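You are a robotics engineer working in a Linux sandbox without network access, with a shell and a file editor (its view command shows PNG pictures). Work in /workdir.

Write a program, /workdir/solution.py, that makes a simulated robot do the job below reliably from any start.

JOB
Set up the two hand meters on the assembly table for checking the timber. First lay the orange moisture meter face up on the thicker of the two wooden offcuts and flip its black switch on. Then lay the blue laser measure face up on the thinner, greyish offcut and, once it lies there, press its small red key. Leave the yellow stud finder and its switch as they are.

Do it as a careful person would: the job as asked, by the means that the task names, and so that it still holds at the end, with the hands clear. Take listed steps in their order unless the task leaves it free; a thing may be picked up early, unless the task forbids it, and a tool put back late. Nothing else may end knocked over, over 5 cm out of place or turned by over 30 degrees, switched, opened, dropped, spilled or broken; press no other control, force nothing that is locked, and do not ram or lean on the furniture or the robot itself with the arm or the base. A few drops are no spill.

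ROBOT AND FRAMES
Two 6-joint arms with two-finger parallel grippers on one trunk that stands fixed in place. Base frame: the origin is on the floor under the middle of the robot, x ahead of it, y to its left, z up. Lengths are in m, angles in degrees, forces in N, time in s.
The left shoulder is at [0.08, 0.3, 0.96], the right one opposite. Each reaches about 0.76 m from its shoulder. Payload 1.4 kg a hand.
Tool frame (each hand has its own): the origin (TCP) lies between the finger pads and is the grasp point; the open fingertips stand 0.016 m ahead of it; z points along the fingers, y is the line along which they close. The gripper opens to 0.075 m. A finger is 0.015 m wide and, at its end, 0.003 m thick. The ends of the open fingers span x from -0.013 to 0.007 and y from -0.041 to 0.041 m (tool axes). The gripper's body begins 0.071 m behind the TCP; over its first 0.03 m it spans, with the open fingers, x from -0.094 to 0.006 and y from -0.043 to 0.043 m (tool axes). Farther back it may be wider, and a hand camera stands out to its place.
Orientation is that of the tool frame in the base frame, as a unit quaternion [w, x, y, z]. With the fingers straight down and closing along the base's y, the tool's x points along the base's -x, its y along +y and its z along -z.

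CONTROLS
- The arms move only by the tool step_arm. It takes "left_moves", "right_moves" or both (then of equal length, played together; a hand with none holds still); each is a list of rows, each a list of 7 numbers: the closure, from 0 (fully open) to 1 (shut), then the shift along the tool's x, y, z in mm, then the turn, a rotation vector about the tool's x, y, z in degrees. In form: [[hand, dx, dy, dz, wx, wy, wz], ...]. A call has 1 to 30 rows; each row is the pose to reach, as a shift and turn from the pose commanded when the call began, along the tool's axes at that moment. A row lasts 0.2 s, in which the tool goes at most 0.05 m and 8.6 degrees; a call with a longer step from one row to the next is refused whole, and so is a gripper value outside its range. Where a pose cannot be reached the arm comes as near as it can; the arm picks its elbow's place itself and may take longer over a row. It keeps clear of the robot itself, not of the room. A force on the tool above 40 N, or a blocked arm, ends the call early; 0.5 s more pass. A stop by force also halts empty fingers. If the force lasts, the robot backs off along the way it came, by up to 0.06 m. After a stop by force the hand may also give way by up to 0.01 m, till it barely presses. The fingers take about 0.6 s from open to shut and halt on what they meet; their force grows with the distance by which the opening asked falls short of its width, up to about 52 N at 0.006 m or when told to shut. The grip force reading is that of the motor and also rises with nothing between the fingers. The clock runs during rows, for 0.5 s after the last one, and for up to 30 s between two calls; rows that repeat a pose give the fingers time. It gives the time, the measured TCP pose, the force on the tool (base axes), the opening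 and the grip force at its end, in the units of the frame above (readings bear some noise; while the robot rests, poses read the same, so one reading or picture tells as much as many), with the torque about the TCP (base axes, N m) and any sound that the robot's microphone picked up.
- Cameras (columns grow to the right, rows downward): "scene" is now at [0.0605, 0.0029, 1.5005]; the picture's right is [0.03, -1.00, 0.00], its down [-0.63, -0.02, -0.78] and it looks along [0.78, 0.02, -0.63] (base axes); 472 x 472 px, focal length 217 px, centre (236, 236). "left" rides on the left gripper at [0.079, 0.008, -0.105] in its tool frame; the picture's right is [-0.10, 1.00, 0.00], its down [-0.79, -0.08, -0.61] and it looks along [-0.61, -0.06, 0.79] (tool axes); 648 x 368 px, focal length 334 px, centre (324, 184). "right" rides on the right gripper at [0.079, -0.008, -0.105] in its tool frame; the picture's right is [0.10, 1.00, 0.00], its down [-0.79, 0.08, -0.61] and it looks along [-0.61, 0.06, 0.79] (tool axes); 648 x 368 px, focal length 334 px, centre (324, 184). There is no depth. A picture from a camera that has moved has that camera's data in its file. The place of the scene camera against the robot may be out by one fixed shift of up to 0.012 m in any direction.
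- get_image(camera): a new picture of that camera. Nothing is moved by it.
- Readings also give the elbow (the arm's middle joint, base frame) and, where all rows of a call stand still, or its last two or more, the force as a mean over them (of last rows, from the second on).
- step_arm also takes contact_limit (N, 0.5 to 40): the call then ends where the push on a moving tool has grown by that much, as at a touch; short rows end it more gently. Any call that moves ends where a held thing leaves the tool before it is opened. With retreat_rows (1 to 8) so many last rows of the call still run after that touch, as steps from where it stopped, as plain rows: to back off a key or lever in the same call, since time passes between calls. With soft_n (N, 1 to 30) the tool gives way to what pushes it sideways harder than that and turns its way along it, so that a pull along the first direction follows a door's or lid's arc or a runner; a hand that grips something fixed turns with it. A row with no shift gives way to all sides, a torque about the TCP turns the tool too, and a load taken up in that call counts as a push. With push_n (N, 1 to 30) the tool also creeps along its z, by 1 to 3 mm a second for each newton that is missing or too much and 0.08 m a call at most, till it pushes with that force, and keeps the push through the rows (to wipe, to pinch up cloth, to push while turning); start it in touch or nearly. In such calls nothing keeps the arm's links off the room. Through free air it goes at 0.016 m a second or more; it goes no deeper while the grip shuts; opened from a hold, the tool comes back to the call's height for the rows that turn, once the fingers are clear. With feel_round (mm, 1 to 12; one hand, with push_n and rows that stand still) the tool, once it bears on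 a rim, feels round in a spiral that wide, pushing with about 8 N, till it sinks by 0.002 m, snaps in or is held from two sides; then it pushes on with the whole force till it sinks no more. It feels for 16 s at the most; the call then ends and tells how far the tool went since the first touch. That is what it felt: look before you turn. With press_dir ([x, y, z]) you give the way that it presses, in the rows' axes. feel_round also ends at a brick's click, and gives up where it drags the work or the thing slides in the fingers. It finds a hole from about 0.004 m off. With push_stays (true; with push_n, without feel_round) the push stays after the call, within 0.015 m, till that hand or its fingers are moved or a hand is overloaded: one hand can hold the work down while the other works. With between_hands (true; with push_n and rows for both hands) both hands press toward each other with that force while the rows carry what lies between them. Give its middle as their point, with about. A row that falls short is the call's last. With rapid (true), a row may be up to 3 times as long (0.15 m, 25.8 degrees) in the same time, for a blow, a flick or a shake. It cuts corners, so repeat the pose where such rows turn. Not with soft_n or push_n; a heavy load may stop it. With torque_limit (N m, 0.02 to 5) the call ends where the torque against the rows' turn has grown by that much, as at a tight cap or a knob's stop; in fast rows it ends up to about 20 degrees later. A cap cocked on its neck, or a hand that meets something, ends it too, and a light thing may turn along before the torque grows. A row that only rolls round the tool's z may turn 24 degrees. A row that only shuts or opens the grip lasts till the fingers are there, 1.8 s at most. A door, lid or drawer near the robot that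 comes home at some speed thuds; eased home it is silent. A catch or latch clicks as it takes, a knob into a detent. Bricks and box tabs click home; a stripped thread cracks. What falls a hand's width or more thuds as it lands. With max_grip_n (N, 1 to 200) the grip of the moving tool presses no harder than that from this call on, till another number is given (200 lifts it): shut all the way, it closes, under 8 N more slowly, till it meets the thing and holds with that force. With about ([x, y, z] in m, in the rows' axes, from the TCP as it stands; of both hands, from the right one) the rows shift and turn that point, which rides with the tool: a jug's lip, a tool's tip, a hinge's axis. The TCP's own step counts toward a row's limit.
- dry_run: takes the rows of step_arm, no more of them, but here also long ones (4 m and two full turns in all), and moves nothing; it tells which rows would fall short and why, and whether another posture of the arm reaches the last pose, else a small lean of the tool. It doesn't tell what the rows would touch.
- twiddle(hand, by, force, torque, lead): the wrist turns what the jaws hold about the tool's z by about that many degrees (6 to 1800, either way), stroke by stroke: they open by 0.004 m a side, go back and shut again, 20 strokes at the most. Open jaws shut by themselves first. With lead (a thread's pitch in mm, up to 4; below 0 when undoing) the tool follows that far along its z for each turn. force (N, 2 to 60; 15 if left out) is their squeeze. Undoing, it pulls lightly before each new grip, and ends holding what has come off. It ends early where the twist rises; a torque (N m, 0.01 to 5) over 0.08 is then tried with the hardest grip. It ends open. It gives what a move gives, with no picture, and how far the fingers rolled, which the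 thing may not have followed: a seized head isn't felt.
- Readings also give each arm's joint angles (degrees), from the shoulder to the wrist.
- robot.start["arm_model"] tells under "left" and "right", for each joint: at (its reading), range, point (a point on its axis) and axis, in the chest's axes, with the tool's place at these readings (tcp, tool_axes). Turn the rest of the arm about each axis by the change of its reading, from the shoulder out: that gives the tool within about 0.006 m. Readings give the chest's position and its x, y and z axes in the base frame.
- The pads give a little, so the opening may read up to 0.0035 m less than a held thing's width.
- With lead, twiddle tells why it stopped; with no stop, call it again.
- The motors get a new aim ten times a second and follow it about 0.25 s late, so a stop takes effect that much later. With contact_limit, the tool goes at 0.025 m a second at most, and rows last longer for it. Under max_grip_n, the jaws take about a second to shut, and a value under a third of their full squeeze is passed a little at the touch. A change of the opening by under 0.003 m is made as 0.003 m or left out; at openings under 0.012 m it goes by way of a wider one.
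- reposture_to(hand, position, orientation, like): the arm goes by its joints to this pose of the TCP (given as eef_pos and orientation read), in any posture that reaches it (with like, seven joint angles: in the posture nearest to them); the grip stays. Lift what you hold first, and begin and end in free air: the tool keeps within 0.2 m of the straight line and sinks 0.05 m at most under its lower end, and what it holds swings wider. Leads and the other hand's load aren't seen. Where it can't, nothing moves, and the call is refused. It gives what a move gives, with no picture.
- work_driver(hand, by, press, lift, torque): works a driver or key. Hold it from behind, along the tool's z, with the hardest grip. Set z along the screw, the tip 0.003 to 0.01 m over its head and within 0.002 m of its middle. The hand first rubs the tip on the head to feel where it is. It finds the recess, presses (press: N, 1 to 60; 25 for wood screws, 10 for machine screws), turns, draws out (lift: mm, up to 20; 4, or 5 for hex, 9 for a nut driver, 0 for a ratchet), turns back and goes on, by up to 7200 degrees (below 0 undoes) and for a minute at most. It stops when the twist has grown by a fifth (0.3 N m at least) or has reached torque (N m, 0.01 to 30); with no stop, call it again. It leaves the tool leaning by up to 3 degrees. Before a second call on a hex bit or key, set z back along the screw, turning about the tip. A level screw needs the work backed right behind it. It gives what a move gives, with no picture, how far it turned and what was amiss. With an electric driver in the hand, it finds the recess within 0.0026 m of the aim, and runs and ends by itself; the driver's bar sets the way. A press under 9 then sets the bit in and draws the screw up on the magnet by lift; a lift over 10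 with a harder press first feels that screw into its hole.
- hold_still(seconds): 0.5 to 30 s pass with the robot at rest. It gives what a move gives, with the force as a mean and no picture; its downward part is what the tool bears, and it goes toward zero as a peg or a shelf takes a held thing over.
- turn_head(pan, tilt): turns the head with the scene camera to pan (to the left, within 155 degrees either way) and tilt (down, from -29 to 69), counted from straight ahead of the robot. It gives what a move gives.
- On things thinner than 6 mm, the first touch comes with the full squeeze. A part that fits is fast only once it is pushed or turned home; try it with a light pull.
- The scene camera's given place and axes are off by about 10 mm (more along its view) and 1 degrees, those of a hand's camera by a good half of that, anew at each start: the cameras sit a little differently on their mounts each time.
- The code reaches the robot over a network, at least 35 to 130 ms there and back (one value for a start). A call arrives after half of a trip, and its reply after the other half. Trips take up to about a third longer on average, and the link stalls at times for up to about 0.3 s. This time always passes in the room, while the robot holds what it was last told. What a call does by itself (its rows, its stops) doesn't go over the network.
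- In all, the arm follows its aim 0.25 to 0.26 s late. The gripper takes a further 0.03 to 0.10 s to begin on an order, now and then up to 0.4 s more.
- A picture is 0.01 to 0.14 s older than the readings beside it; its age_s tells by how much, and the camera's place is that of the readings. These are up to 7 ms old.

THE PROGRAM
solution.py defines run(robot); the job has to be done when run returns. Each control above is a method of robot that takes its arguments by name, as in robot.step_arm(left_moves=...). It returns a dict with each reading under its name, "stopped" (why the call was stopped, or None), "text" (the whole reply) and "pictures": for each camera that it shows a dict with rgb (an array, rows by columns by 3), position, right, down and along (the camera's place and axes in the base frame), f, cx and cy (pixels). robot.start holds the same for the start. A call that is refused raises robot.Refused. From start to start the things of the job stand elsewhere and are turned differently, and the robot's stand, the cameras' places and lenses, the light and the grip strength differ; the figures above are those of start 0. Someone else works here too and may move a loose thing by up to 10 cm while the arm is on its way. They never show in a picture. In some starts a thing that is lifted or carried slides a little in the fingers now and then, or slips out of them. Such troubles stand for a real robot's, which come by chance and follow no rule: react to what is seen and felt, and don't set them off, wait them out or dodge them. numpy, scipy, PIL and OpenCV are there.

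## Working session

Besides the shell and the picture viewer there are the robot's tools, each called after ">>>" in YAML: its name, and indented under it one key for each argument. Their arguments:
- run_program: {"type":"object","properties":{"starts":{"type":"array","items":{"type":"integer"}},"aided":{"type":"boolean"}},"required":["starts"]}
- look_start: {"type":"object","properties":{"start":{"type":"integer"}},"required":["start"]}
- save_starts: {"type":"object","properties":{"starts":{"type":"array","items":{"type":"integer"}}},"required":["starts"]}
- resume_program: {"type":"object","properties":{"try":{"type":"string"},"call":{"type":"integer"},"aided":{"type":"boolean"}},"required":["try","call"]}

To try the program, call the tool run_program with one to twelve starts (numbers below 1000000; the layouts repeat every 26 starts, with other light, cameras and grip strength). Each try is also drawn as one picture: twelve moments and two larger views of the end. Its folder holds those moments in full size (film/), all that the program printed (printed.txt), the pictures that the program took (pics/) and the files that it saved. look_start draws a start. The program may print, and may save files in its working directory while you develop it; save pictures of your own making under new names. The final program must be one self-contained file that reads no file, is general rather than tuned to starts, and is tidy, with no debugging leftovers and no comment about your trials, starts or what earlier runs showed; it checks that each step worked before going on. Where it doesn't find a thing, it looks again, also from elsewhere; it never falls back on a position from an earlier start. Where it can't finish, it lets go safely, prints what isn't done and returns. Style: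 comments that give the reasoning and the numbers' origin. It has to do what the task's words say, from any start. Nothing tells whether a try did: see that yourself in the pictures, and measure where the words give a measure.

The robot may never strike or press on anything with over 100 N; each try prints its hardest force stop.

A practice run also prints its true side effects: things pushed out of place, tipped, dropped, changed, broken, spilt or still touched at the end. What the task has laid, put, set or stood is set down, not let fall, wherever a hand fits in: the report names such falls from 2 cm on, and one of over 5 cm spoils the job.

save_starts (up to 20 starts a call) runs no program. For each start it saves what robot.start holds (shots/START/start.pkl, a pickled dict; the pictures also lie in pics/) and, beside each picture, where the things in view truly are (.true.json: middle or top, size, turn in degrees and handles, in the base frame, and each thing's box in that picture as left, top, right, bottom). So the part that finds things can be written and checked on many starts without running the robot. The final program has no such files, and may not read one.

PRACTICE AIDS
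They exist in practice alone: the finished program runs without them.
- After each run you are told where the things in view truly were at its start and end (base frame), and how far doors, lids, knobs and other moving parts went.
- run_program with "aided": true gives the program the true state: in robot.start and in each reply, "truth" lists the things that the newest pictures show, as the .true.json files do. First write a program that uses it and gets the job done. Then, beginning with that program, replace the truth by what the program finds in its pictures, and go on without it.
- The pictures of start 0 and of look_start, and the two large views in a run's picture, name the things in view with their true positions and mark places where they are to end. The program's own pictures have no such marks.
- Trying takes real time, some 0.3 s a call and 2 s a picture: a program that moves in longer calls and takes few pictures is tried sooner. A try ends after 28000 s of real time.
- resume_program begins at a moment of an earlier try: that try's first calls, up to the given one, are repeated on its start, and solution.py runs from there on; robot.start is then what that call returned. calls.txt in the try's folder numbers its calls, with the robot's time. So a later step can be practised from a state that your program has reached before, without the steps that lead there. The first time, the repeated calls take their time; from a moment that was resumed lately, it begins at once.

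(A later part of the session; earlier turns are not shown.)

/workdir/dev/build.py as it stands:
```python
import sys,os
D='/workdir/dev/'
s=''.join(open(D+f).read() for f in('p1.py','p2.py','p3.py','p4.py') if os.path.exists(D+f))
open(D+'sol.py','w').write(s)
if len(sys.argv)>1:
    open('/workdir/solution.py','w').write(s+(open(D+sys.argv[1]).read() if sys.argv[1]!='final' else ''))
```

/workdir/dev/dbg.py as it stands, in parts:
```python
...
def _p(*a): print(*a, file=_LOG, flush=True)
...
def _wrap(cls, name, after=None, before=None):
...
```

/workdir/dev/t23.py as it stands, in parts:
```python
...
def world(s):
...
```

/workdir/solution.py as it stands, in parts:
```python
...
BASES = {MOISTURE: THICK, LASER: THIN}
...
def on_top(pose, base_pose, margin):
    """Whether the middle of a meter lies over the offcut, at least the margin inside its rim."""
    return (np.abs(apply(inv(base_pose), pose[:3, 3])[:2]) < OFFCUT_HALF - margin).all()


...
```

>>> run_program:
  starts: [286,289,292,293,294,290]

```text
start 286: the program ran to its end; ended at 195 s after 94 calls; force stops 0; side effects: none; picture: runs/047_start286/film.png
truly, at the start (base frame, m): moisture meter middle [0.597, -0.01, 0.914], turned 62.0 degrees; stud offcut middle [0.58, -0.127, 0.919], turned 0.0 degrees; laser measure middle [0.551, 0.094, 0.914], turned 99.0 degrees; floor plank offcut middle [0.538, 0.264, 0.91], turned 176.0 degrees; stud finder middle [0.71, 0.063, 0.915], turned 0.0 degrees; smoke detector middle [0.61, -0.277, 0.918], turned -90.0 degrees; smoke detector battery cover middle [0.634, -0.277, 0.939], turned to -0.0 degrees (shut 0.0, open 110.0); wire nut middle [0.536, -0.287, 0.687], turned -73.0 degrees; wire nut middle [0.537, -0.325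, 0.687], turned -104.0 degrees; wire nut middle [0.534, -0.251, 0.687], turned -81.0 degrees; nine volt battery middle [0.571, -0.481, 0.908], turned -70.0 degrees; wire nut middle [0.534, -0.219, 0.687], turned -90.0 degrees; dry cell middle [0.557, -0.166, 0.681], turned -89.0 degrees; batteries drawer middle [0.654, -0.2, 0.7], slid to 0.0 (shut 0.0, open 0.34); dry cell middle [0.558, -0.023, 0.681], turned -86.0 degrees; dust cloth middle [0.624, 0.549, 0.902], its own corners [[0.494, 0.666, 0.901], [0.505, 0.427, 0.902], [0.747, 0.437, 0.901], [0.735, 0.672, 0.901]], 100% lying open
truly, at the end (base frame, m): moisture meter middle [0.559, -0.131, 0.952], turned 72.0 degrees; stud offcut middle [0.58, -0.127, 0.919], turned 0.0 degrees; moisture meter switch middle [0.58, -0.138, 0.977], turned to 50.0 degrees (shut 0.0, open 50.0); laser measure middle [0.536, 0.266, 0.934], turned 88.0 degrees; floor plank offcut middle [0.538, 0.264, 0.91], turned 176.0 degrees; laser measure m button middle [0.548, 0.265, 0.952], slid to -0.0 (shut 0.0, open 0.004); stud finder middle [0.71, 0.063, 0.915], turned 0.0 degrees; nine volt battery middle [0.571, -0.481, 0.908], turned -70.0 degrees; smoke detector test button middle [0.578, -0.277, 0.94], slid to -0.0 (shut 0.0, open 0.004); dust cloth middle [0.624, 0.549, 0.902], its own corners [[0.494, 0.666, 0.901], [0.505, 0.427, 0.902], [0.747, 0.437, 0.901], [0.735, 0.672, 0.901]], 100% lying open; smoke detector middle [0.61, -0.277, 0.918], turned -90.0 degrees; smoke detector battery cover middle [0.634, -0.277, 0.939], turned to -0.0 degrees (shut 0.0, open 110.0)
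truly, parts that move: smoke detector battery cover turns from 0 (shut) to 110 (open) degrees: -0 at the start, -0 to -0 on the way, -0 at the end; batteries drawer slides from 0 (shut) to 340 (open) mm: 0 at the start, 0 to 0 on the way, 0 at the end; moisture meter switch turns from 0 (shut) to 50 (open) degrees: -0 at the start, -0 to 50 on the way, 50 at the end; laser measure m button slides from 0 (shut) to 4 (open) mm: -0 at the start, -0 to 4 on the way, -0 at the end; stud finder switch turns from 0 (shut) to 50 (open) degrees: -0 at the start, -0 to -0 on the way, -0 at the end; bulb test board switch turns from 0 (shut) to 50 (open) degrees: -0 at the start, -0 to -0 on the way, -0 at the end; smoke detector test button slides from 0 (shut) to 4 (open) mm: -0 at the start, -0 to -0 on the way, -0 at the end; tag printer print button slides from 0 (shut) to 4 (open) mm: -0 at the start, -0 to -0 on the way, -0 at the end

start 289: the program ran to its end; ended at 247 s after 122 calls; force stops 0; side effects: none; picture: runs/047_start289/film.png
truly, at the start (base frame, m): moisture meter middle [0.498, -0.005, 0.914], turned 89.0 degrees; stud offcut middle [0.548, -0.118, 0.919], turned 178.0 degrees; laser measure middle [0.541, 0.144, 0.914], turned -25.0 degrees; floor plank offcut middle [0.602, 0.287, 0.91], turned -167.0 degrees; stud finder middle [0.684, 0.113, 0.915], turned -147.0 degrees; smoke detector middle [0.568, -0.27, 0.918], turned -90.0 degrees; smoke detector battery cover middle [0.592, -0.27, 0.939], turned to -0.0 degrees (shut 0.0, open 110.0); nine volt battery middle [0.571, -0.431, 0.908], turned -70.0 degrees; wire nut middle [0.537, -0.275, 0.687], turned -104.0 degrees; wire nut middle [0.536, -0.237, 0.687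], turned -73.0 degrees; dry cell middle [0.557, -0.116, 0.681], turned -89.0 degrees; batteries drawer middle [0.654, -0.15, 0.7], slid to 0.0 (shut 0.0, open 0.34); dry cell middle [0.558, -0.043, 0.681], turned -87.0 degrees; dust cloth middle [0.624, 0.599, 0.902], its own corners [[0.494, 0.716, 0.901], [0.505, 0.477, 0.902], [0.747, 0.487, 0.901], [0.735, 0.722, 0.901]], 100% lying open; dry cell middle [0.558, 0.027, 0.681], turned -86.0 degrees; work gloves middle [0.723, -0.551, 0.913], turned -2.0 degrees
truly, at the end (base frame, m): moisture meter middle [0.55, -0.108, 0.952], turned 89.0 degrees; stud offcut middle [0.548, -0.118, 0.919], turned 178.0 degrees; laser measure middle [0.602, 0.287, 0.934], turned -74.0 degrees; floor plank offcut middle [0.602, 0.287, 0.91], turned -167.0 degrees; laser measure m button middle [0.59, 0.283, 0.952], slid to -0.0 (shut 0.0, open 0.004); stud finder middle [0.684, 0.113, 0.915], turned -147.0 degrees; nine volt battery middle [0.571, -0.431, 0.908], turned -70.0 degrees; smoke detector middle [0.568, -0.27, 0.918], turned -90.0 degrees; smoke detector battery cover middle [0.592, -0.27, 0.939], turned to -0.0 degrees (shut 0.0, open 110.0); dust cloth middle [0.624, 0.599, 0.902], its own corners [[0.494, 0.716, 0.901], [0.505, 0.477, 0.902], [0.747, 0.487, 0.901], [0.735, 0.722, 0.901]], 100% lying open
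truly, parts that move: smoke detector battery cover turns from 0 (shut) to 110 (open) degrees: -0 at the start, -0 to -0 on the way, -0 at the end; batteries drawer slides from 0 (shut) to 340 (open) mm: 0 at the start, 0 to 0 on the way, 0 at the end; moisture meter switch turns from 0 (shut) to 50 (open) degrees: -0 at the start, -0 to 50 on the way, 50 at the end; laser measure m button slides from 0 (shut) to 4 (open) mm: -0 at the start, -0 to 4 on the way, -0 at the end; stud finder switch turns from 0 (shut) to 50 (open) degrees: -0 at the start, -0 to -0 on the way, -0 at the end; bulb test board switch turns from 0 (shut) to 50 (open) degrees: -0 at the start, -0 to -0 on the way, -0 at the end; smoke detector test button slides from 0 (shut) to 4 (open) mm: -0 at the start, -0 to -0 on the way, -0 at the end; tag printer print button slides from 0 (shut) to 4 (open) mm: -0 at the start, -0 to -0 on the way, -0 at the end
Setback: the moisture meter has been moved.
Setback: stopped in row 9 (left hand): the held thing left the tool; the commanded pose is now the measured one.

start 292: the program ran to its end; ended at 192 s after 89 calls; force stops 0; side effects: none; picture: runs/047_start292/film.png
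truly, at the start (base frame, m): moisture meter middle [0.518, -0.066, 0.914], turned 78.0 degrees; stud offcut middle [0.59, -0.193, 0.919], turned 2.0 degrees; moisture meter switch middle [0.55, -0.072, 0.939], turned to -0.0 degrees (shut 0.0, open 50.0); laser measure middle [0.536, 0.066, 0.914], turned -111.0 degrees; floor plank offcut middle [0.587, 0.292, 0.91], turned 127.0 degrees; stud finder middle [0.725, -0.055, 0.915], turned -43.0 degrees; smoke detector test button middle [0.578, -0.373, 0.94], slid to -0.0 (shut 0.0, open 0.004); smoke detector middle [0.61, -0.373, 0.918], turned -90.0 degrees; nine volt battery middle [0.571, -0.481, 0.908], turned -70.0 degrees; dust cloth middle [0.624, 0.549, 0.902], its own corners [[0.494, 0.666, 0.901], [0.505, 0.427, 0.902], [0.747, 0.437, 0.901], [0.735, 0.672, 0.901]], 100% lying open; smoke detector battery cover middle [0.634, -0.373, 0.939], turned to -0.0 degrees (shut 0.0, open 110.0); dry cell middle [0.557, -0.166, 0.681], turned -89.0 degrees; dry cell middle [0.558, -0.093, 0.681], turned -87.0 degrees; batteries drawer middle [0.654, -0.2, 0.7], slid to 0.0 (shut 0.0, open 0.34)
truly, at the end (base frame, m): moisture meter middle [0.577, -0.192, 0.952], turned 92.0 degrees; stud offcut middle [0.59, -0.193, 0.919], turned 2.0 degrees; laser measure middle [0.589, 0.293, 0.934], turned -145.0 degrees; floor plank offcut middle [0.587, 0.292, 0.91], turned 127.0 degrees; laser measure m button middle [0.582, 0.303, 0.952], slid to -0.0 (shut 0.0, open 0.004); stud finder middle [0.725, -0.055, 0.915], turned -43.0 degrees; nine volt battery middle [0.571, -0.481, 0.908], turned -70.0 degrees; smoke detector test button middle [0.578, -0.373, 0.94], slid to -0.0 (shut 0.0, open 0.004); smoke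 detector middle [0.61, -0.373, 0.918], turned -90.0 degrees; dust cloth middle [0.624, 0.549, 0.902], its own corners [[0.494, 0.666, 0.901], [0.505, 0.427, 0.902], [0.747, 0.437, 0.901], [0.735, 0.672, 0.901]], 100% lying open; smoke detector battery cover middle [0.634, -0.373, 0.939], turned to -0.0 degrees (shut 0.0, open 110.0)
truly, parts that move: moisture meter switch turns from 0 (shut) to 50 (open) degrees: -0 at the start, -0 to 50 on the way, 50 at the end; smoke detector test button slides from 0 (shut) to 4 (open) mm: -0 at the start, -0 to -0 on the way, -0 at the end; smoke detector battery cover turns from 0 (shut) to 110 (open) degrees: -0 at the start, -0 to -0 on the way, -0 at the end; batteries drawer slides from 0 (shut) to 340 (open) mm: 0 at the start, 0 to 0 on the way, 0 at the end; laser measure m button slides from 0 (shut) to 4 (open) mm: -0 at the start, -0 to 4 on the way, -0 at the end; stud finder switch turns from 0 (shut) to 50 (open) degrees: -0 at the start, -0 to -0 on the way, -0 at the end; bulb test board switch turns from 0 (shut) to 50 (open) degrees: -0 at the start, -0 to -0 on the way, -0 at the end; tag printer cover turns from 0 (shut) to 90 (open) degrees: -0 at the start, -0 to -0 on the way, -0 at the end

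start 293: the program ran to its end; ended at 226 s after 114 calls; force stops 0; side effects: none; picture: runs/047_start293/film.png
truly, at the start (base frame, m): moisture meter middle [0.561, 0.084, 0.914], turned -93.0 degrees; stud offcut middle [0.673, -0.054, 0.919], turned 165.0 degrees; laser measure middle [0.5, 0.189, 0.914], turned -133.0 degrees; floor plank offcut middle [0.675, 0.353, 0.91], turned -167.0 degrees; stud finder middle [0.698, 0.149, 0.915], turned 4.0 degrees; smoke detector middle [0.61, -0.231, 0.918], turned -90.0 degrees; wire nut middle [0.536, -0.287, 0.687], turned -73.0 degrees; wire nut middle [0.537, -0.325, 0.687], turned -104.0 degrees; nine volt battery middle [0.571, -0.481, 0.908], turned -70.0 degrees; smoke detector battery cover middle [0.634, -0.231, 0.939], turned to -0.0 degrees (shut 0.0, open 110.0); dry cell middle [0.557, -0.166, 0.681], turned -89.0 degrees; batteries drawer middle [0.654, -0.2, 0.7], slid to 0.0 (shut 0.0, open 0.34); dry cell middle [0.558, -0.093, 0.681], turned -87.0 degrees; dust cloth middle [0.624, 0.549, 0.902], its own corners [[0.494, 0.666, 0.901], [0.505, 0.427, 0.902], [0.747, 0.437, 0.901], [0.735, 0.672, 0.901]], 100% lying open; dry cell middle [0.558, -0.023, 0.681], turned -86.0 degrees; work gloves middle [0.723, -0.601, 0.913], turned -2.0 degrees
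truly, at the end (base frame, m): moisture meter middle [0.631, -0.051, 0.952], turned -97.0 degrees; stud offcut middle [0.673, -0.054, 0.919], turned 165.0 degrees; moisture meter switch middle [0.609, -0.048, 0.977], turned to 49.9 degrees (shut 0.0, open 50.0); laser measure middle [0.669, 0.356, 0.934], turned -76.0 degrees; floor plank offcut middle [0.675, 0.353, 0.91], turned -167.0 degrees; laser measure m button middle [0.658, 0.353, 0.952], slid to -0.0 (shut 0.0, open 0.004); stud finder middle [0.698, 0.149, 0.915], turned 4.0 degrees; nine volt battery middle [0.571, -0.481, 0.908], turned -70.0 degrees; dust cloth middle [0.624, 0.549, 0.902], its own corners [[0.494, 0.666, 0.901], [0.505, 0.427, 0.902], [0.747, 0.437, 0.901], [0.735, 0.672, 0.901]], 100% lying open; smoke detector test button middle [0.578, -0.231, 0.94], slid to -0.0 (shut 0.0, open 0.004); smoke detector middle [0.61, -0.231, 0.918], turned -90.0 degrees
truly, parts that move: smoke detector battery cover turns from 0 (shut) to 110 (open) degrees: -0 at the start, -0 to -0 on the way, -0 at the end; batteries drawer slides from 0 (shut) to 340 (open) mm: 0 at the start, 0 to 0 on the way, 0 at the end; smoke detector test button slides from 0 (shut) to 4 (open) mm: -0 at the start, -0 to -0 on the way, -0 at the end; moisture meter switch turns from 0 (shut) to 50 (open) degrees: -0 at the start, -0 to 50 on the way, 49.9 at the end; stud finder switch turns from 0 (shut) to 50 (open) degrees: -0 at the start, -0 to -0 on the way, -0 at the end; bulb test board switch turns from 0 (shut) to 50 (open) degrees: -0 at the start, -0 to -0 on the way, -0 at the end; laser measure m button slides from 0 (shut) to 4 (open) mm: -0 at the start, -0 to 4 on the way, -0 at the end; tag printer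 print button slides from 0 (shut) to 4 (open) mm: -0 at the start, -0 to -0 on the way, -0 at the end

start 294: the program ran to its end; ended at 260 s after 123 calls; force stops 0; side effects: none; picture: runs/047_start294/film.png
truly, at the start (base frame, m): moisture meter middle [0.554, -0.025, 0.914], turned 129.0 degrees; stud offcut middle [0.554, -0.17, 0.919], turned 0.0 degrees; laser measure middle [0.592, 0.101, 0.914], turned -74.0 degrees; floor plank offcut middle [0.614, 0.24, 0.91], turned 2.0 degrees; stud finder middle [0.725, -0.011, 0.915], turned -166.0 degrees; smoke detector middle [0.584, -0.32, 0.918], turned -90.0 degrees; smoke detector battery cover middle [0.608, -0.32, 0.939], turned to -0.0 degrees (shut 0.0, open 110.0); dry cell middle [0.557, -0.166, 0.681], turned -89.0 degrees; batteries drawer middle [0.654, -0.2, 0.7], slid to 0.0 (shut 0.0, open 0.34); dry cell middle [0.558, -0.093, 0.681], turned -87.0 degrees; dust cloth middle [0.624, 0.549, 0.902], its own corners [[0.494, 0.666, 0.901], [0.505, 0.427, 0.902], [0.747, 0.437, 0.901], [0.735, 0.672, 0.901]], 100% lying open; dry cell middle [0.558, -0.023, 0.681], turned -86.0 degrees; work gloves middle [0.723, -0.601, 0.913], turned -2.0 degrees
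truly, at the end (base frame, m): moisture meter middle [0.556, -0.165, 0.952], turned 89.0 degrees; stud offcut middle [0.554, -0.17, 0.919], turned 0.0 degrees; moisture meter switch middle [0.577, -0.166, 0.977], turned to 50.0 degrees (shut 0.0, open 50.0); laser measure middle [0.612, 0.241, 0.934], turned -87.0 degrees; floor plank offcut middle [0.614, 0.24, 0.91], turned 2.0 degrees; laser measure m button middle [0.6, 0.24, 0.952], slid to -0.0 (shut 0.0, open 0.004); stud finder middle [0.725, -0.011, 0.915], turned -166.0 degrees; nine volt battery middle [0.571, -0.481, 0.908], turned -70.0 degrees; smoke detector middle [0.584, -0.32, 0.918], turned -90.0 degrees; smoke detector battery cover middle [0.608, -0.32, 0.939], turned to -0.0 degrees (shut 0.0, open 110.0); dust cloth middle [0.624, 0.549, 0.902], its own corners [[0.494, 0.666, 0.901], [0.505, 0.427, 0.902], [0.747, 0.437, 0.901], [0.735, 0.672, 0.901]], 100% lying open
truly, parts that move: smoke detector battery cover turns from 0 (shut) to 110 (open) degrees: -0 at the start, -0 to -0 on the way, -0 at the end; batteries drawer slides from 0 (shut) to 340 (open) mm: 0 at the start, 0 to 0 on the way, 0 at the end; moisture meter switch turns from 0 (shut) to 50 (open) degrees: -0 at the start, -0 to 50 on the way, 50 at the end; laser measure m button slides from 0 (shut) to 4 (open) mm: -0 at the start, -0 to 4 on the way, -0 at the end; stud finder switch turns from 0 (shut) to 50 (open) degrees: -0 at the start, -0 to -0 on the way, -0 at the end; bulb test board switch turns from 0 (shut) to 50 (open) degrees: -0 at the start, -0 to -0 on the way, -0 at the end; smoke detector test button slides from 0 (shut) to 4 (open) mm: -0 at the start, -0 to -0 on the way, -0 at the end; tag printer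 print button slides from 0 (shut) to 4 (open) mm: -0 at the start, -0 to -0 on the way, -0 at the end
Setback: the laser measure has been moved.
Setback: stopped in row 4 (left hand): the held thing left the tool; the commanded pose is now the measured one.

start 290: the program ran to its end; ended at 261 s after 121 calls; force stops 0; side effects: none; picture: runs/047_start290/film.png
truly, at the start (base frame, m): moisture meter middle [0.539, -0.04, 0.914], turned 171.0 degrees; stud offcut middle [0.53, -0.17, 0.919], turned 0.0 degrees; moisture meter switch middle [0.544, -0.008, 0.939], turned to -0.0 degrees (shut 0.0, open 50.0); laser measure middle [0.501, 0.118, 0.914], turned -107.0 degrees; floor plank offcut middle [0.602, 0.255, 0.91], turned 7.0 degrees; stud finder middle [0.682, -0.025, 0.915], turned -152.0 degrees; smoke detector middle [0.56, -0.32, 0.918], turned -90.0 degrees; smoke detector battery cover middle [0.584, -0.32, 0.939], turned to -0.0 degrees (shut 0.0, open 110.0); nine volt battery middle [0.571, -0.481, 0.908], turned -70.0 degrees; dry cell middle [0.557, -0.166, 0.681], turned -89.0 degrees; batteries drawer middle [0.654, -0.2, 0.7], slid to 0.0 (shut 0.0, open 0.34); dry cell middle [0.558, -0.093, 0.681], turned -87.0 degrees; dust cloth middle [0.624, 0.549, 0.902], its own corners [[0.494, 0.666, 0.901], [0.505, 0.427, 0.902], [0.747, 0.437, 0.901], [0.735, 0.672, 0.901]], 100% lying open; dry cell middle [0.558, -0.023, 0.681], turned -86.0 degrees; work gloves middle [0.723, -0.601, 0.913], turned -2.0 degrees
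truly, at the end (base frame, m): moisture meter middle [0.519, -0.18, 0.952], turned 91.0 degrees; stud offcut middle [0.53, -0.17, 0.919], turned 0.0 degrees; laser measure middle [0.601, 0.255, 0.934], turned -83.0 degrees; floor plank offcut middle [0.602, 0.255, 0.91], turned 7.0 degrees; laser measure m button middle [0.589, 0.254, 0.952], slid to -0.0 (shut 0.0, open 0.004); stud finder middle [0.682, -0.025, 0.915], turned -152.0 degrees; smoke detector test button middle [0.528, -0.32, 0.94], slid to -0.0 (shut 0.0, open 0.004); nine volt battery middle [0.571, -0.481, 0.908], turned -70.0 degrees; smoke detector middle [0.56, -0.32, 0.918], turned -90.0 degrees; smoke detector battery cover middle [0.584, -0.32, 0.939], turned to -0.0 degrees (shut 0.0, open 110.0); dust cloth middle [0.624, 0.549, 0.902], its own corners [[0.494, 0.666, 0.901], [0.505, 0.427, 0.902], [0.747, 0.437, 0.901], [0.735, 0.672, 0.901]], 100% lying open
truly, parts that move: moisture meter switch turns from 0 (shut) to 50 (open) degrees: -0 at the start, -0 to 50 on the way, 49.9 at the end; smoke detector battery cover turns from 0 (shut) to 110 (open) degrees: -0 at the start, -0 to -0 on the way, -0 at the end; batteries drawer slides from 0 (shut) to 340 (open) mm: 0 at the start, 0 to 0 on the way, 0 at the end; smoke detector test button slides from 0 (shut) to 4 (open) mm: -0 at the start, -0 to -0 on the way, -0 at the end; laser measure m button slides from 0 (shut) to 4 (open) mm: -0 at the start, -0 to 4 on the way, -0 at the end; stud finder switch turns from 0 (shut) to 50 (open) degrees: -0 at the start, -0 to -0 on the way, -0 at the end; bulb test board switch turns from 0 (shut) to 50 (open) degrees: -0 at the start, -0 to -0 on the way, -0 at the end; tag printer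 print button slides from 0 (shut) to 4 (open) mm: -0 at the start, -0 to -0 on the way, -0 at the end
Setback: the moisture meter has been moved.
```

```bash
cd /workdir; for d in runs/047_*; do echo "== $d"; grep -A3 ">> work_lever" $d/log.txt | grep fit | cut -c1-60; grep -E "SETBACK|>> |LEVER|DIGITS|END" $d/log.txt | cut -c1-70 | sed 's/  */ /g;s/ None.*//' | tr '\n' ';'; echo; done; echo; grep -A6 "SETBACK.*left the tool" runs/047_start289/log.txt | cut -c1-140;  grep -A22 "SETBACK.*left the tool" runs/047_start289/log.txt | grep -E "SURVEY|^   [a-z]|plan" | cut -c1-140
```

```text
== runs/047_start286
    fit #29 q 0.95 seen 0.64 (0.567 -0.121 0.938 y158 up 3)
 >> pick; >> touch_down; LEVER -25.0; >> work_lever; LEVER 25.0; >> pick; >> touch_down; >> press_key;END cpu 59;
== runs/047_start289
    fit #47 q 0.96 seen 0.72 (0.556 -0.111 0.937 y179 up 0)
 >> pick;SETBACK #10 the moisture meter has been moved ; >> pick; >> touch_down; >> touch_down; >> touch_down; LEVER -25.0; >> work_lever; LEVER 25.0; >> pick;SETBACK #81 stopped in row 9 (left hand): the held thing left the tool; >> pick; >> touch_down; >> press_key;END cpu 70;
== runs/047_start290
    fit #66 q 0.95 seen 0.69 (0.527 -0.185 0.936 y179 up 1)
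 >> pick;SETBACK #10 the moisture meter has been moved ; >> pick; >> touch_down; >> pick; >> touch_down; >> touch_down; >> touch_down; LEVER -25.0; >> work_lever; LEVER 25.0; >> pick; >> touch_down; >> press_key;END cpu 82;
== runs/047_start292
    fit #28 q 0.95 seen 0.71 (0.585 -0.196 0.936 y-179 up 1)
 >> pick; >> touch_down; LEVER -25.0; >> work_lever; LEVER 25.0; >> pick; >> touch_down; >> press_key;END cpu 59;
== runs/047_start293
    fit #35 q 0.74 seen 1.00 (0.612 -0.049 0.936 y-8 up 2)
    fit #65 q 0.74 seen 1.00 (0.622 -0.051 0.935 y-8 up 1)
 >> pick; >> touch_down; >> touch_down; LEVER -25.0; >> work_lever; LEVER 22.0; >> work_lever; LEVER 25.0; >> pick; >> touch_down; >> press_key;END cpu 61;
== runs/047_start294
    fit #38 q 0.94 seen 0.70 (0.563 -0.166 0.940 y-179 up 1)
 >> pick; >> touch_down; >> touch_down; >> touch_down; LEVER -25.0; >> work_lever; LEVER 25.0; >> pick;SETBACK #68 the laser measure has been moved ; >> pick;SETBACK #80 stopped in row 4 (left hand): the held thing left the tool; >> pick; >> touch_down; >> press_key;END cpu 74;

SETBACK #81 stopped in row 9 (left hand): the held thing left the tool; the commanded pose is now the measured one  
      #82 l go<withdraw n4 lift 0.0 miss [-0.6 -0.2 -1.7] D 0.405 gap 41.0
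      #83 l travel<park n8 lift 0.0 miss [-0.7 -1.   3.1] D 0.425 gap 41.0
      #84 l park<survey n10 lift 0.0 miss [-2.4 -1.9 -2.2] D 0.391 gap 74.9
      ANCHOR #85 True [-1.  -1.  -2.2]
    follow q 0.74 [0. 0.]
    follow q 0.75 [0. 0.]
SURVEY #87 shift [ 13.9 -26.    0. ] 
   thick (0.548 -0.127 0.900 y-0 up 0)  
   thin  (0.602 0.278 0.900 y13 up 0)  
   moist (0.555 -0.119 0.938 y180 up 0)  
   laser (0.585 0.181 0.900 y17 up 0)  
   stud  (0.681 0.104 0.900 y-61 up 0)  
   smoke (0.558 -0.277 0.900 y0 up 0) 
  plan cost 1.6 left grip [ 0.  0. 19.] tilt 34 lean 0 skew 0 open 64 goal (0.602 0.278 0.920 y13 up 0)
  plan cost 1.6 left grip [ 0.  0. 19.] tilt 34 lean 0 skew 0 open 64 goal (0.601 0.281 0.920 y13 up 0)
```

View /workdir/runs/047_start289/film.png

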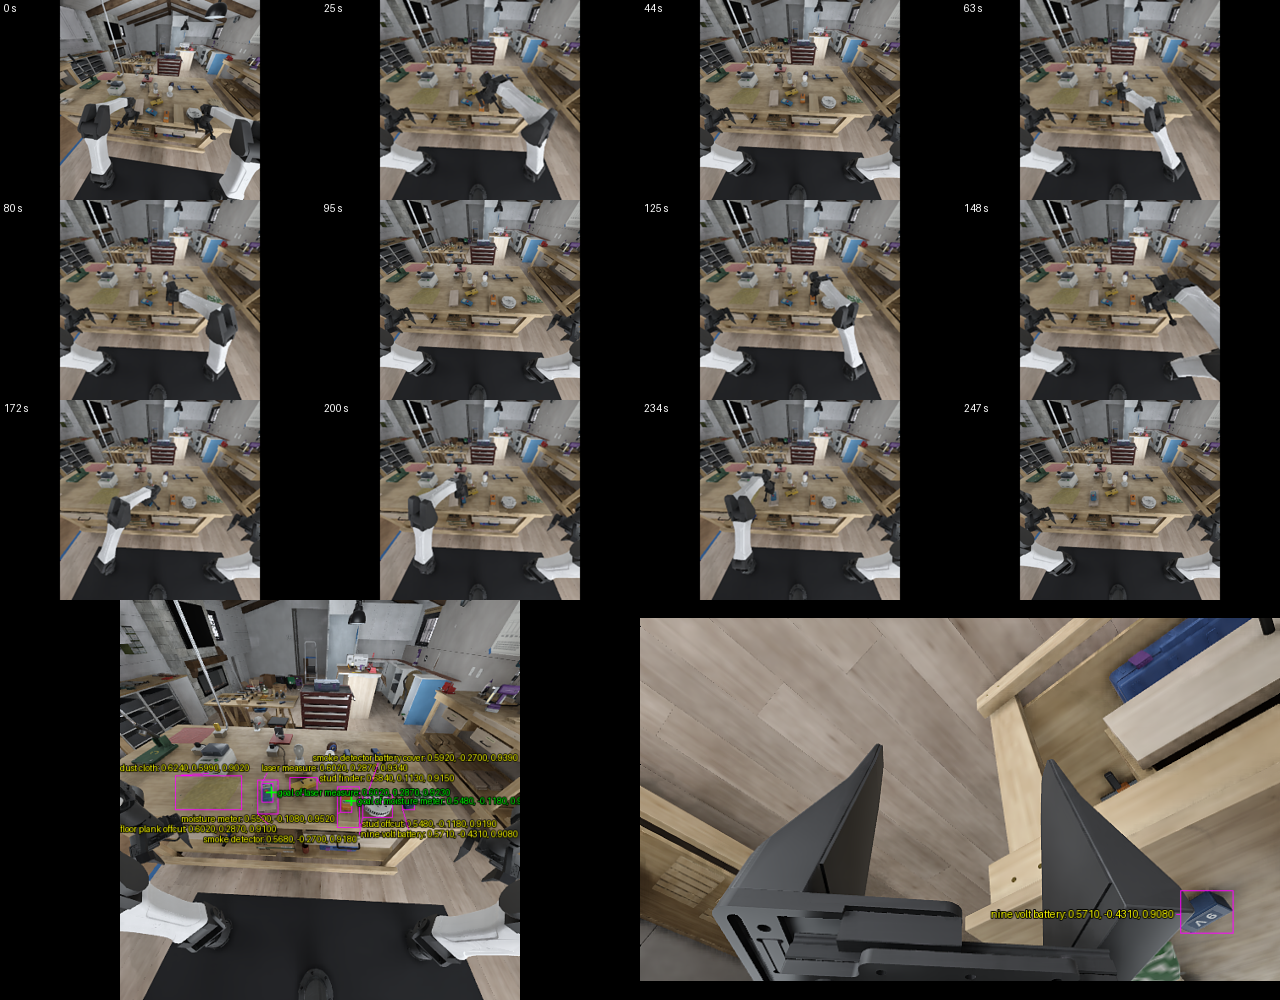

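```bash
cd /workdir/dev && (cat dbg.py; cat <<'EOF'
_once = set()
def _again(r, s, arm, name, route):
    if name not in _once and on_top(s.world[name], s.world[BASES[name]], 0):
        _once.add(name); s.unplaced.add(name); _p('  >> FLAGGED', name)
_wrap(Job, 'relocate', _again)
EOF
) > dbg3.py && python3 build.py dbg3.py && python3 -m py_compile ../solution.py && echo ok
```

```text
ok
```

>>> run_program:
  starts: [289,293,295,297]

```text
start 289: the program ran to its end; ended at 283 s after 148 calls; force stops 0; side effects: none; picture: runs/048_start289/film.png
truly, at the start (base frame, m): moisture meter middle [0.498, -0.005, 0.914], turned 89.0 degrees; stud offcut middle [0.548, -0.118, 0.919], turned 178.0 degrees; laser measure middle [0.541, 0.144, 0.914], turned -25.0 degrees; floor plank offcut middle [0.602, 0.287, 0.91], turned -167.0 degrees; stud finder middle [0.684, 0.113, 0.915], turned -147.0 degrees; smoke detector middle [0.568, -0.27, 0.918], turned -90.0 degrees; smoke detector battery cover middle [0.592, -0.27, 0.939], turned to -0.0 degrees (shut 0.0, open 110.0); nine volt battery middle [0.571, -0.431, 0.908], turned -70.0 degrees; wire nut middle [0.537, -0.275, 0.687], turned -104.0 degrees; wire nut middle [0.536, -0.237, 0.687], turned -73.0 degrees; dry cell middle [0.557, -0.116, 0.681], turned -89.0 degrees; batteries drawer middle [0.654, -0.15, 0.7], slid to 0.0 (shut 0.0, open 0.34); dry cell middle [0.558, -0.043, 0.681], turned -87.0 degrees; dust cloth middle [0.624, 0.599, 0.902], its own corners [[0.494, 0.716, 0.901], [0.505, 0.477, 0.902], [0.747, 0.487, 0.901], [0.735, 0.722, 0.901]], 100% lying open; dry cell middle [0.558, 0.027, 0.681], turned -86.0 degrees; work gloves middle [0.723, -0.551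, 0.913], turned -2.0 degrees
truly, at the end (base frame, m): moisture meter middle [0.542, -0.113, 0.952], turned 88.0 degrees; stud offcut middle [0.548, -0.118, 0.919], turned 178.0 degrees; laser measure middle [0.6, 0.284, 0.934], turned -74.0 degrees; floor plank offcut middle [0.602, 0.287, 0.91], turned -167.0 degrees; laser measure m button middle [0.588, 0.281, 0.952], slid to -0.0 (shut 0.0, open 0.004); stud finder middle [0.684, 0.113, 0.915], turned -147.0 degrees; nine volt battery middle [0.571, -0.431, 0.908], turned -70.0 degrees; smoke detector middle [0.568, -0.27, 0.918], turned -90.0 degrees; smoke detector battery cover middle [0.592, -0.27, 0.939], turned to -0.0 degrees (shut 0.0, open 110.0); dust cloth middle [0.624, 0.599, 0.902], its own corners [[0.494, 0.716, 0.901], [0.505, 0.477, 0.902], [0.747, 0.487, 0.901], [0.735, 0.722, 0.901]], 100% lying open
truly, parts that move: smoke detector battery cover turns from 0 (shut) to 110 (open) degrees: -0 at the start, -0 to -0 on the way, -0 at the end; batteries drawer slides from 0 (shut) to 340 (open) mm: 0 at the start, 0 to 0 on the way, 0 at the end; moisture meter switch turns from 0 (shut) to 50 (open) degrees: -0 at the start, -0 to 50 on the way, 50 at the end; laser measure m button slides from 0 (shut) to 4 (open) mm: -0 at the start, -0 to 4 on the way, -0 at the end; stud finder switch turns from 0 (shut) to 50 (open) degrees: -0 at the start, -0 to -0 on the way, -0 at the end; bulb test board switch turns from 0 (shut) to 50 (open) degrees: -0 at the start, -0 to -0 on the way, -0 at the end; smoke detector test button slides from 0 (shut) to 4 (open) mm: -0 at the start, -0 to -0 on the way, -0 at the end; tag printer print button slides from 0 (shut) to 4 (open) mm: -0 at the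 start, -0 to -0 on the way, -0 at the end
Setback: the moisture meter has been moved.
Setback: stopped in row 4 (left hand): the held thing left the tool; the commanded pose is now the measured one.

start 293: the program ran to its end; ended at 300 s after 162 calls; force stops 0; side effects: none; picture: runs/048_start293/film.png
truly, at the start (base frame, m): moisture meter middle [0.561, 0.084, 0.914], turned -93.0 degrees; stud offcut middle [0.673, -0.054, 0.919], turned 165.0 degrees; laser measure middle [0.5, 0.189, 0.914], turned -133.0 degrees; floor plank offcut middle [0.675, 0.353, 0.91], turned -167.0 degrees; stud finder middle [0.698, 0.149, 0.915], turned 4.0 degrees; smoke detector middle [0.61, -0.231, 0.918], turned -90.0 degrees; wire nut middle [0.536, -0.287, 0.687], turned -73.0 degrees; wire nut middle [0.537, -0.325, 0.687], turned -104.0 degrees; nine volt battery middle [0.571, -0.481, 0.908], turned -70.0 degrees; smoke detector battery cover middle [0.634, -0.231, 0.939], turned to -0.0 degrees (shut 0.0, open 110.0); dry cell middle [0.557, -0.166, 0.681], turned -89.0 degrees; batteries drawer middle [0.654, -0.2, 0.7], slid to 0.0 (shut 0.0, open 0.34); dry cell middle [0.558, -0.093, 0.681], turned -87.0 degrees; dust cloth middle [0.624, 0.549, 0.902], its own corners [[0.494, 0.666, 0.901], [0.505, 0.427, 0.902], [0.747, 0.437, 0.901], [0.735, 0.672, 0.901]], 100% lying open; dry cell middle [0.558, -0.023, 0.681], turned -86.0 degrees; work gloves middle [0.723, -0.601, 0.913], turned -2.0 degrees
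truly, at the end (base frame, m): moisture meter middle [0.645, -0.04, 0.952], turned -95.0 degrees; stud offcut middle [0.673, -0.054, 0.919], turned 165.0 degrees; moisture meter switch middle [0.624, -0.038, 0.977], turned to 49.9 degrees (shut 0.0, open 50.0); laser measure middle [0.677, 0.351, 0.934], turned -77.0 degrees; floor plank offcut middle [0.675, 0.353, 0.91], turned -167.0 degrees; laser measure m button middle [0.666, 0.348, 0.952], slid to -0.0 (shut 0.0, open 0.004); stud finder middle [0.698, 0.149, 0.915], turned 4.0 degrees; nine volt battery middle [0.571, -0.481, 0.908], turned -70.0 degrees; dust cloth middle [0.624, 0.549, 0.902], its own corners [[0.494, 0.666, 0.901], [0.505, 0.427, 0.902], [0.747, 0.437, 0.901], [0.735, 0.672, 0.901]], 100% lying open; smoke detector middle [0.61, -0.231, 0.918], turned -90.0 degrees
truly, parts that move: smoke detector battery cover turns from 0 (shut) to 110 (open) degrees: -0 at the start, -0 to -0 on the way, -0 at the end; batteries drawer slides from 0 (shut) to 340 (open) mm: 0 at the start, 0 to 0 on the way, 0 at the end; moisture meter switch turns from 0 (shut) to 50 (open) degrees: -0 at the start, -0 to 50 on the way, 49.9 at the end; laser measure m button slides from 0 (shut) to 4 (open) mm: -0 at the start, -0 to 4 on the way, -0 at the end; stud finder switch turns from 0 (shut) to 50 (open) degrees: -0 at the start, -0 to -0 on the way, -0 at the end; bulb test board switch turns from 0 (shut) to 50 (open) degrees: -0 at the start, -0 to -0 on the way, -0 at the end; smoke detector test button slides from 0 (shut) to 4 (open) mm: -0 at the start, -0 to -0 on the way, -0 at the end; tag printer print button slides from 0 (shut) to 4 (open) mm: -0 at the start, -0 to -0 on the way, -0 at the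 end
Setback: the moisture meter has been moved.

start 295: the program ran to its end; ended at 235 s after 129 calls; force stops 0; side effects: none; picture: runs/048_start295/film.png
truly, at the start (base frame, m): moisture meter middle [0.578, -0.063, 0.914], turned -81.0 degrees; stud offcut middle [0.639, -0.192, 0.919], turned -3.0 degrees; laser measure middle [0.594, 0.036, 0.914], turned 90.0 degrees; floor plank offcut middle [0.687, 0.179, 0.91], turned 155.0 degrees; stud finder middle [0.763, -0.049, 0.915], turned -14.0 degrees; smoke detector middle [0.66, -0.357, 0.918], turned -90.0 degrees; dust cloth middle [0.674, 0.399, 0.902], its own corners [[0.544, 0.516, 0.901], [0.555, 0.277, 0.902], [0.797, 0.287, 0.901], [0.785, 0.522, 0.901]], 100% lying open; smoke detector battery cover middle [0.684, -0.357, 0.939], turned to -0.0 degrees (shut 0.0, open 110.0); dry cell middle [0.639, -0.172, 0.681], turned -90.0 degrees; batteries drawer middle [0.704, -0.35, 0.7], slid to 0.0 (shut 0.0, open 0.34); magnetic catch middle [0.622, 0.544, 0.68], turned -96.0 degrees; magnetic catch middle [0.659, 0.545, 0.68], turned -90.0 degrees; wood dowel middle [0.63, 0.616, 0.68], turned -92.0 degrees
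truly, at the end (base frame, m): moisture meter middle [0.647, -0.19, 0.952], turned -90.0 degrees; stud offcut middle [0.639, -0.192, 0.919], turned -3.0 degrees; moisture meter switch middle [0.625, -0.19, 0.977], turned to 49.7 degrees (shut 0.0, open 50.0); laser measure middle [0.68, 0.187, 0.934], turned 67.0 degrees; floor plank offcut middle [0.687, 0.179, 0.91], turned 155.0 degrees; laser measure m button middle [0.691, 0.182, 0.952], slid to -0.0 (shut 0.0, open 0.004); stud finder middle [0.763, -0.049, 0.915], turned -14.0 degrees; smoke detector test button middle [0.628, -0.357, 0.94], slid to -0.0 (shut 0.0, open 0.004); nine volt battery middle [0.621, -0.631, 0.908], turned -70.0 degrees; smoke detector middle [0.66, -0.357, 0.918], turned -90.0 degrees
truly, parts that move: smoke detector battery cover turns from 0 (shut) to 110 (open) degrees: -0 at the start, -0 to -0 on the way, -0 at the end; batteries drawer slides from 0 (shut) to 340 (open) mm: 0 at the start, 0 to 0 on the way, 0 at the end; moisture meter switch turns from 0 (shut) to 50 (open) degrees: -0 at the start, -0 to 50 on the way, 49.7 at the end; laser measure m button slides from 0 (shut) to 4 (open) mm: -0 at the start, -0 to 4 on the way, -0 at the end; bulb test board switch turns from 0 (shut) to 50 (open) degrees: -0 at the start, -0 to -0 on the way, -0 at the end; stud finder switch turns from 0 (shut) to 50 (open) degrees: -0 at the start, -0 to -0 on the way, -0 at the end; smoke detector test button slides from 0 (shut) to 4 (open) mm: -0 at the start, -0 to -0 on the way, -0 at the end; tag printer print button slides from 0 (shut) to 4 (open) mm: -0 at the start, -0 to -0 on the way, -0 at the end

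start 297: the program ran to its end; ended at 222 s after 120 calls; force stops 0; side effects: none; picture: runs/048_start297/film.png
truly, at the start (base frame, m): moisture meter middle [0.541, 0.025, 0.914], turned -102.0 degrees; stud offcut middle [0.567, -0.117, 0.919], turned -170.0 degrees; laser measure middle [0.563, 0.159, 0.914], turned 80.0 degrees; floor plank offcut middle [0.642, 0.325, 0.91], turned 179.0 degrees; stud finder middle [0.699, 0.116, 0.915], turned -151.0 degrees; smoke detector middle [0.61, -0.288, 0.918], turned -90.0 degrees; smoke detector battery cover middle [0.634, -0.288, 0.939], turned to -0.0 degrees (shut 0.0, open 110.0); nine volt battery middle [0.571, -0.481, 0.908], turned -70.0 degrees; dry cell middle [0.557, -0.166, 0.681], turned -89.0 degrees; batteries drawer middle [0.654, -0.2, 0.7], slid to 0.0 (shut 0.0, open 0.34); dry cell middle [0.558, -0.093, 0.681], turned -87.0 degrees; dust cloth middle [0.624, 0.549, 0.902], its own corners [[0.494, 0.666, 0.901], [0.505, 0.427, 0.902], [0.747, 0.437, 0.901], [0.735, 0.672, 0.901]], 100% lying open; dry cell middle [0.558, -0.023, 0.681], turned -86.0 degrees; work gloves middle [0.723, -0.601, 0.913], turned -2.0 degrees
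truly, at the end (base frame, m): moisture meter middle [0.571, -0.112, 0.952], turned -81.0 degrees; stud offcut middle [0.567, -0.117, 0.919], turned -170.0 degrees; laser measure middle [0.639, 0.323, 0.934], turned 91.0 degrees; floor plank offcut middle [0.642, 0.325, 0.91], turned 179.0 degrees; laser measure m button middle [0.651, 0.324, 0.952], slid to -0.0 (shut 0.0, open 0.004); stud finder middle [0.699, 0.116, 0.915], turned -151.0 degrees; nine volt battery middle [0.571, -0.481, 0.908], turned -70.0 degrees; dust cloth middle [0.624, 0.549, 0.902], its own corners [[0.494, 0.666, 0.901], [0.505, 0.427, 0.902], [0.747, 0.437, 0.901], [0.735, 0.672, 0.901]], 100% lying open; smoke detector middle [0.61, -0.288, 0.918], turned -90.0 degrees; smoke detector battery cover middle [0.634, -0.288, 0.939], turned to -0.0 degrees (shut 0.0, open 110.0)
truly, parts that move: smoke detector battery cover turns from 0 (shut) to 110 (open) degrees: -0 at the start, -0 to -0 on the way, -0 at the end; batteries drawer slides from 0 (shut) to 340 (open) mm: 0 at the start, 0 to 0 on the way, 0 at the end; moisture meter switch turns from 0 (shut) to 50 (open) degrees: -0 at the start, -0 to 50 on the way, 50 at the end; laser measure m button slides from 0 (shut) to 4 (open) mm: -0 at the start, -0 to 4 on the way, -0 at the end; stud finder switch turns from 0 (shut) to 50 (open) degrees: -0 at the start, -0 to -0 on the way, -0 at the end; bulb test board switch turns from 0 (shut) to 50 (open) degrees: -0 at the start, -0 to -0 on the way, -0 at the end; smoke detector test button slides from 0 (shut) to 4 (open) mm: -0 at the start, -0 to -0 on the way, -0 at the end; tag printer cover turns from 0 (shut) to 90 (open) degrees: -0 at the start, -0 to -0 on the way,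 -0 at the end
```

```bash
cd /workdir && for d in runs/048_*; do echo "== $d"; grep -E "SETBACK|>> |LEVER|DIGITS|END" $d/log.txt | cut -c1-70 | sed 's/  */ /g;s/ None.*//' | tr '\n' ';'; echo; done; cd dev && python3 build.py final && python3 -m py_compile ../solution.py && awk 'length>122' ../solution.py | wc -l && mkdir -p old/v14 && cp p1.py p2.py p3.py p4.py old/v14/ && cp ../solution.py old/v14/final.py && md5sum ../solution.py && diff old/v13/final.py ../solution.py; grep -nE "truth|open\(|pickle|import " ../solution.py; python3 -m pyflakes ../solution.py 2>&1 | head
```

```text
== runs/048_start289
 >> pick;SETBACK #10 the moisture meter has been moved ; >> pick; >> touch_down; >> FLAGGED moisture meter; >> pick; >> touch_down; LEVER -24.0; >> work_lever; LEVER 25.0; >> pick;SETBACK #88 stopped in row 4 (left hand): the held thing left the tool; >> pick; >> touch_down; >> FLAGGED laser measure; >> pick; >> touch_down; >> press_key;END cpu 65;
== runs/048_start293
 >> pick;SETBACK #10 the moisture meter has been moved ; >> pick; >> touch_down; >> FLAGGED moisture meter; >> pick; >> touch_down; LEVER -25.0; >> work_lever; LEVER 22.0; >> work_lever; LEVER 24.0; >> pick; >> touch_down; >> FLAGGED laser measure; >> pick; >> touch_down; >> press_key;END cpu 60;
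== runs/048_start295
 >> pick; >> touch_down; >> FLAGGED moisture meter; >> pick; >> touch_down; LEVER -25.0; >> work_lever; LEVER 24.0; >> pick; >> touch_down; >> FLAGGED laser measure; >> pick; >> touch_down; >> press_key;END cpu 46;
== runs/048_start297
 >> pick; >> touch_down; >> FLAGGED moisture meter; >> pick; >> touch_down; LEVER -25.0; >> work_lever; LEVER 25.0; >> pick; >> touch_down; >> FLAGGED laser measure; >> pick; >> touch_down; >> press_key;END cpu 49;
0
94aaeb976a6fead4d6db4d9884debd3c  ../solution.py
489c489
<     clearly better one is found elsewhere.
---
>     clearly better one is found elsewhere. Only its far end may be in the picture: a fifth of its edges will do.
500c500
<     return pose if agreement > 0.33 and seen > 0.3 and abs(wrap(yaw_of(pose) - yaw_of(expected))) < 15 else None
---
>     return pose if agreement > 0.33 and seen > 0.2 and abs(wrap(yaw_of(pose) - yaw_of(expected))) < 15 else None
1401a1402
>         self.unplaced = set()                # meters that were picked up and have not been set down since
1643a1645
>         self.unplaced.add(name)
1652a1655
>         self.unplaced.discard(name)
1670c1673,1674
<         self.line_up(arm, MOISTURE, backed(pinch(heading, low + 3, 0), 0.05))
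---
>         behind = turn("z", heading) @ (-0.02, 0, 0)  # straight over the lever, the camera would see little of the meter
>         self.line_up(arm, MOISTURE, shifted(backed(pinch(heading, low + 3, 0), 0.05), behind))
1743,1744c1747,1752
<         """The arm for the meter's next move and a function that makes it, or None."""
<         if self.laid(name):
---
>         """The arm for the meter's next move and a function that makes it, or None.
> 
>         A meter that has slipped out onto its offcut lies there by chance, so it is picked up and set down properly
>         unless that keeps failing.
>         """
>         if self.laid(name) and (name not in self.unplaced or self.setbacks > 2):
12:from collections import namedtuple
13:from functools import partial
15:import cv2
16:import numpy as np
17:from scipy.optimize import least_squares
18:from scipy.spatial.transform import Rotation
19:from scipy.special import expit
python3.13: No module named pyflakes
```

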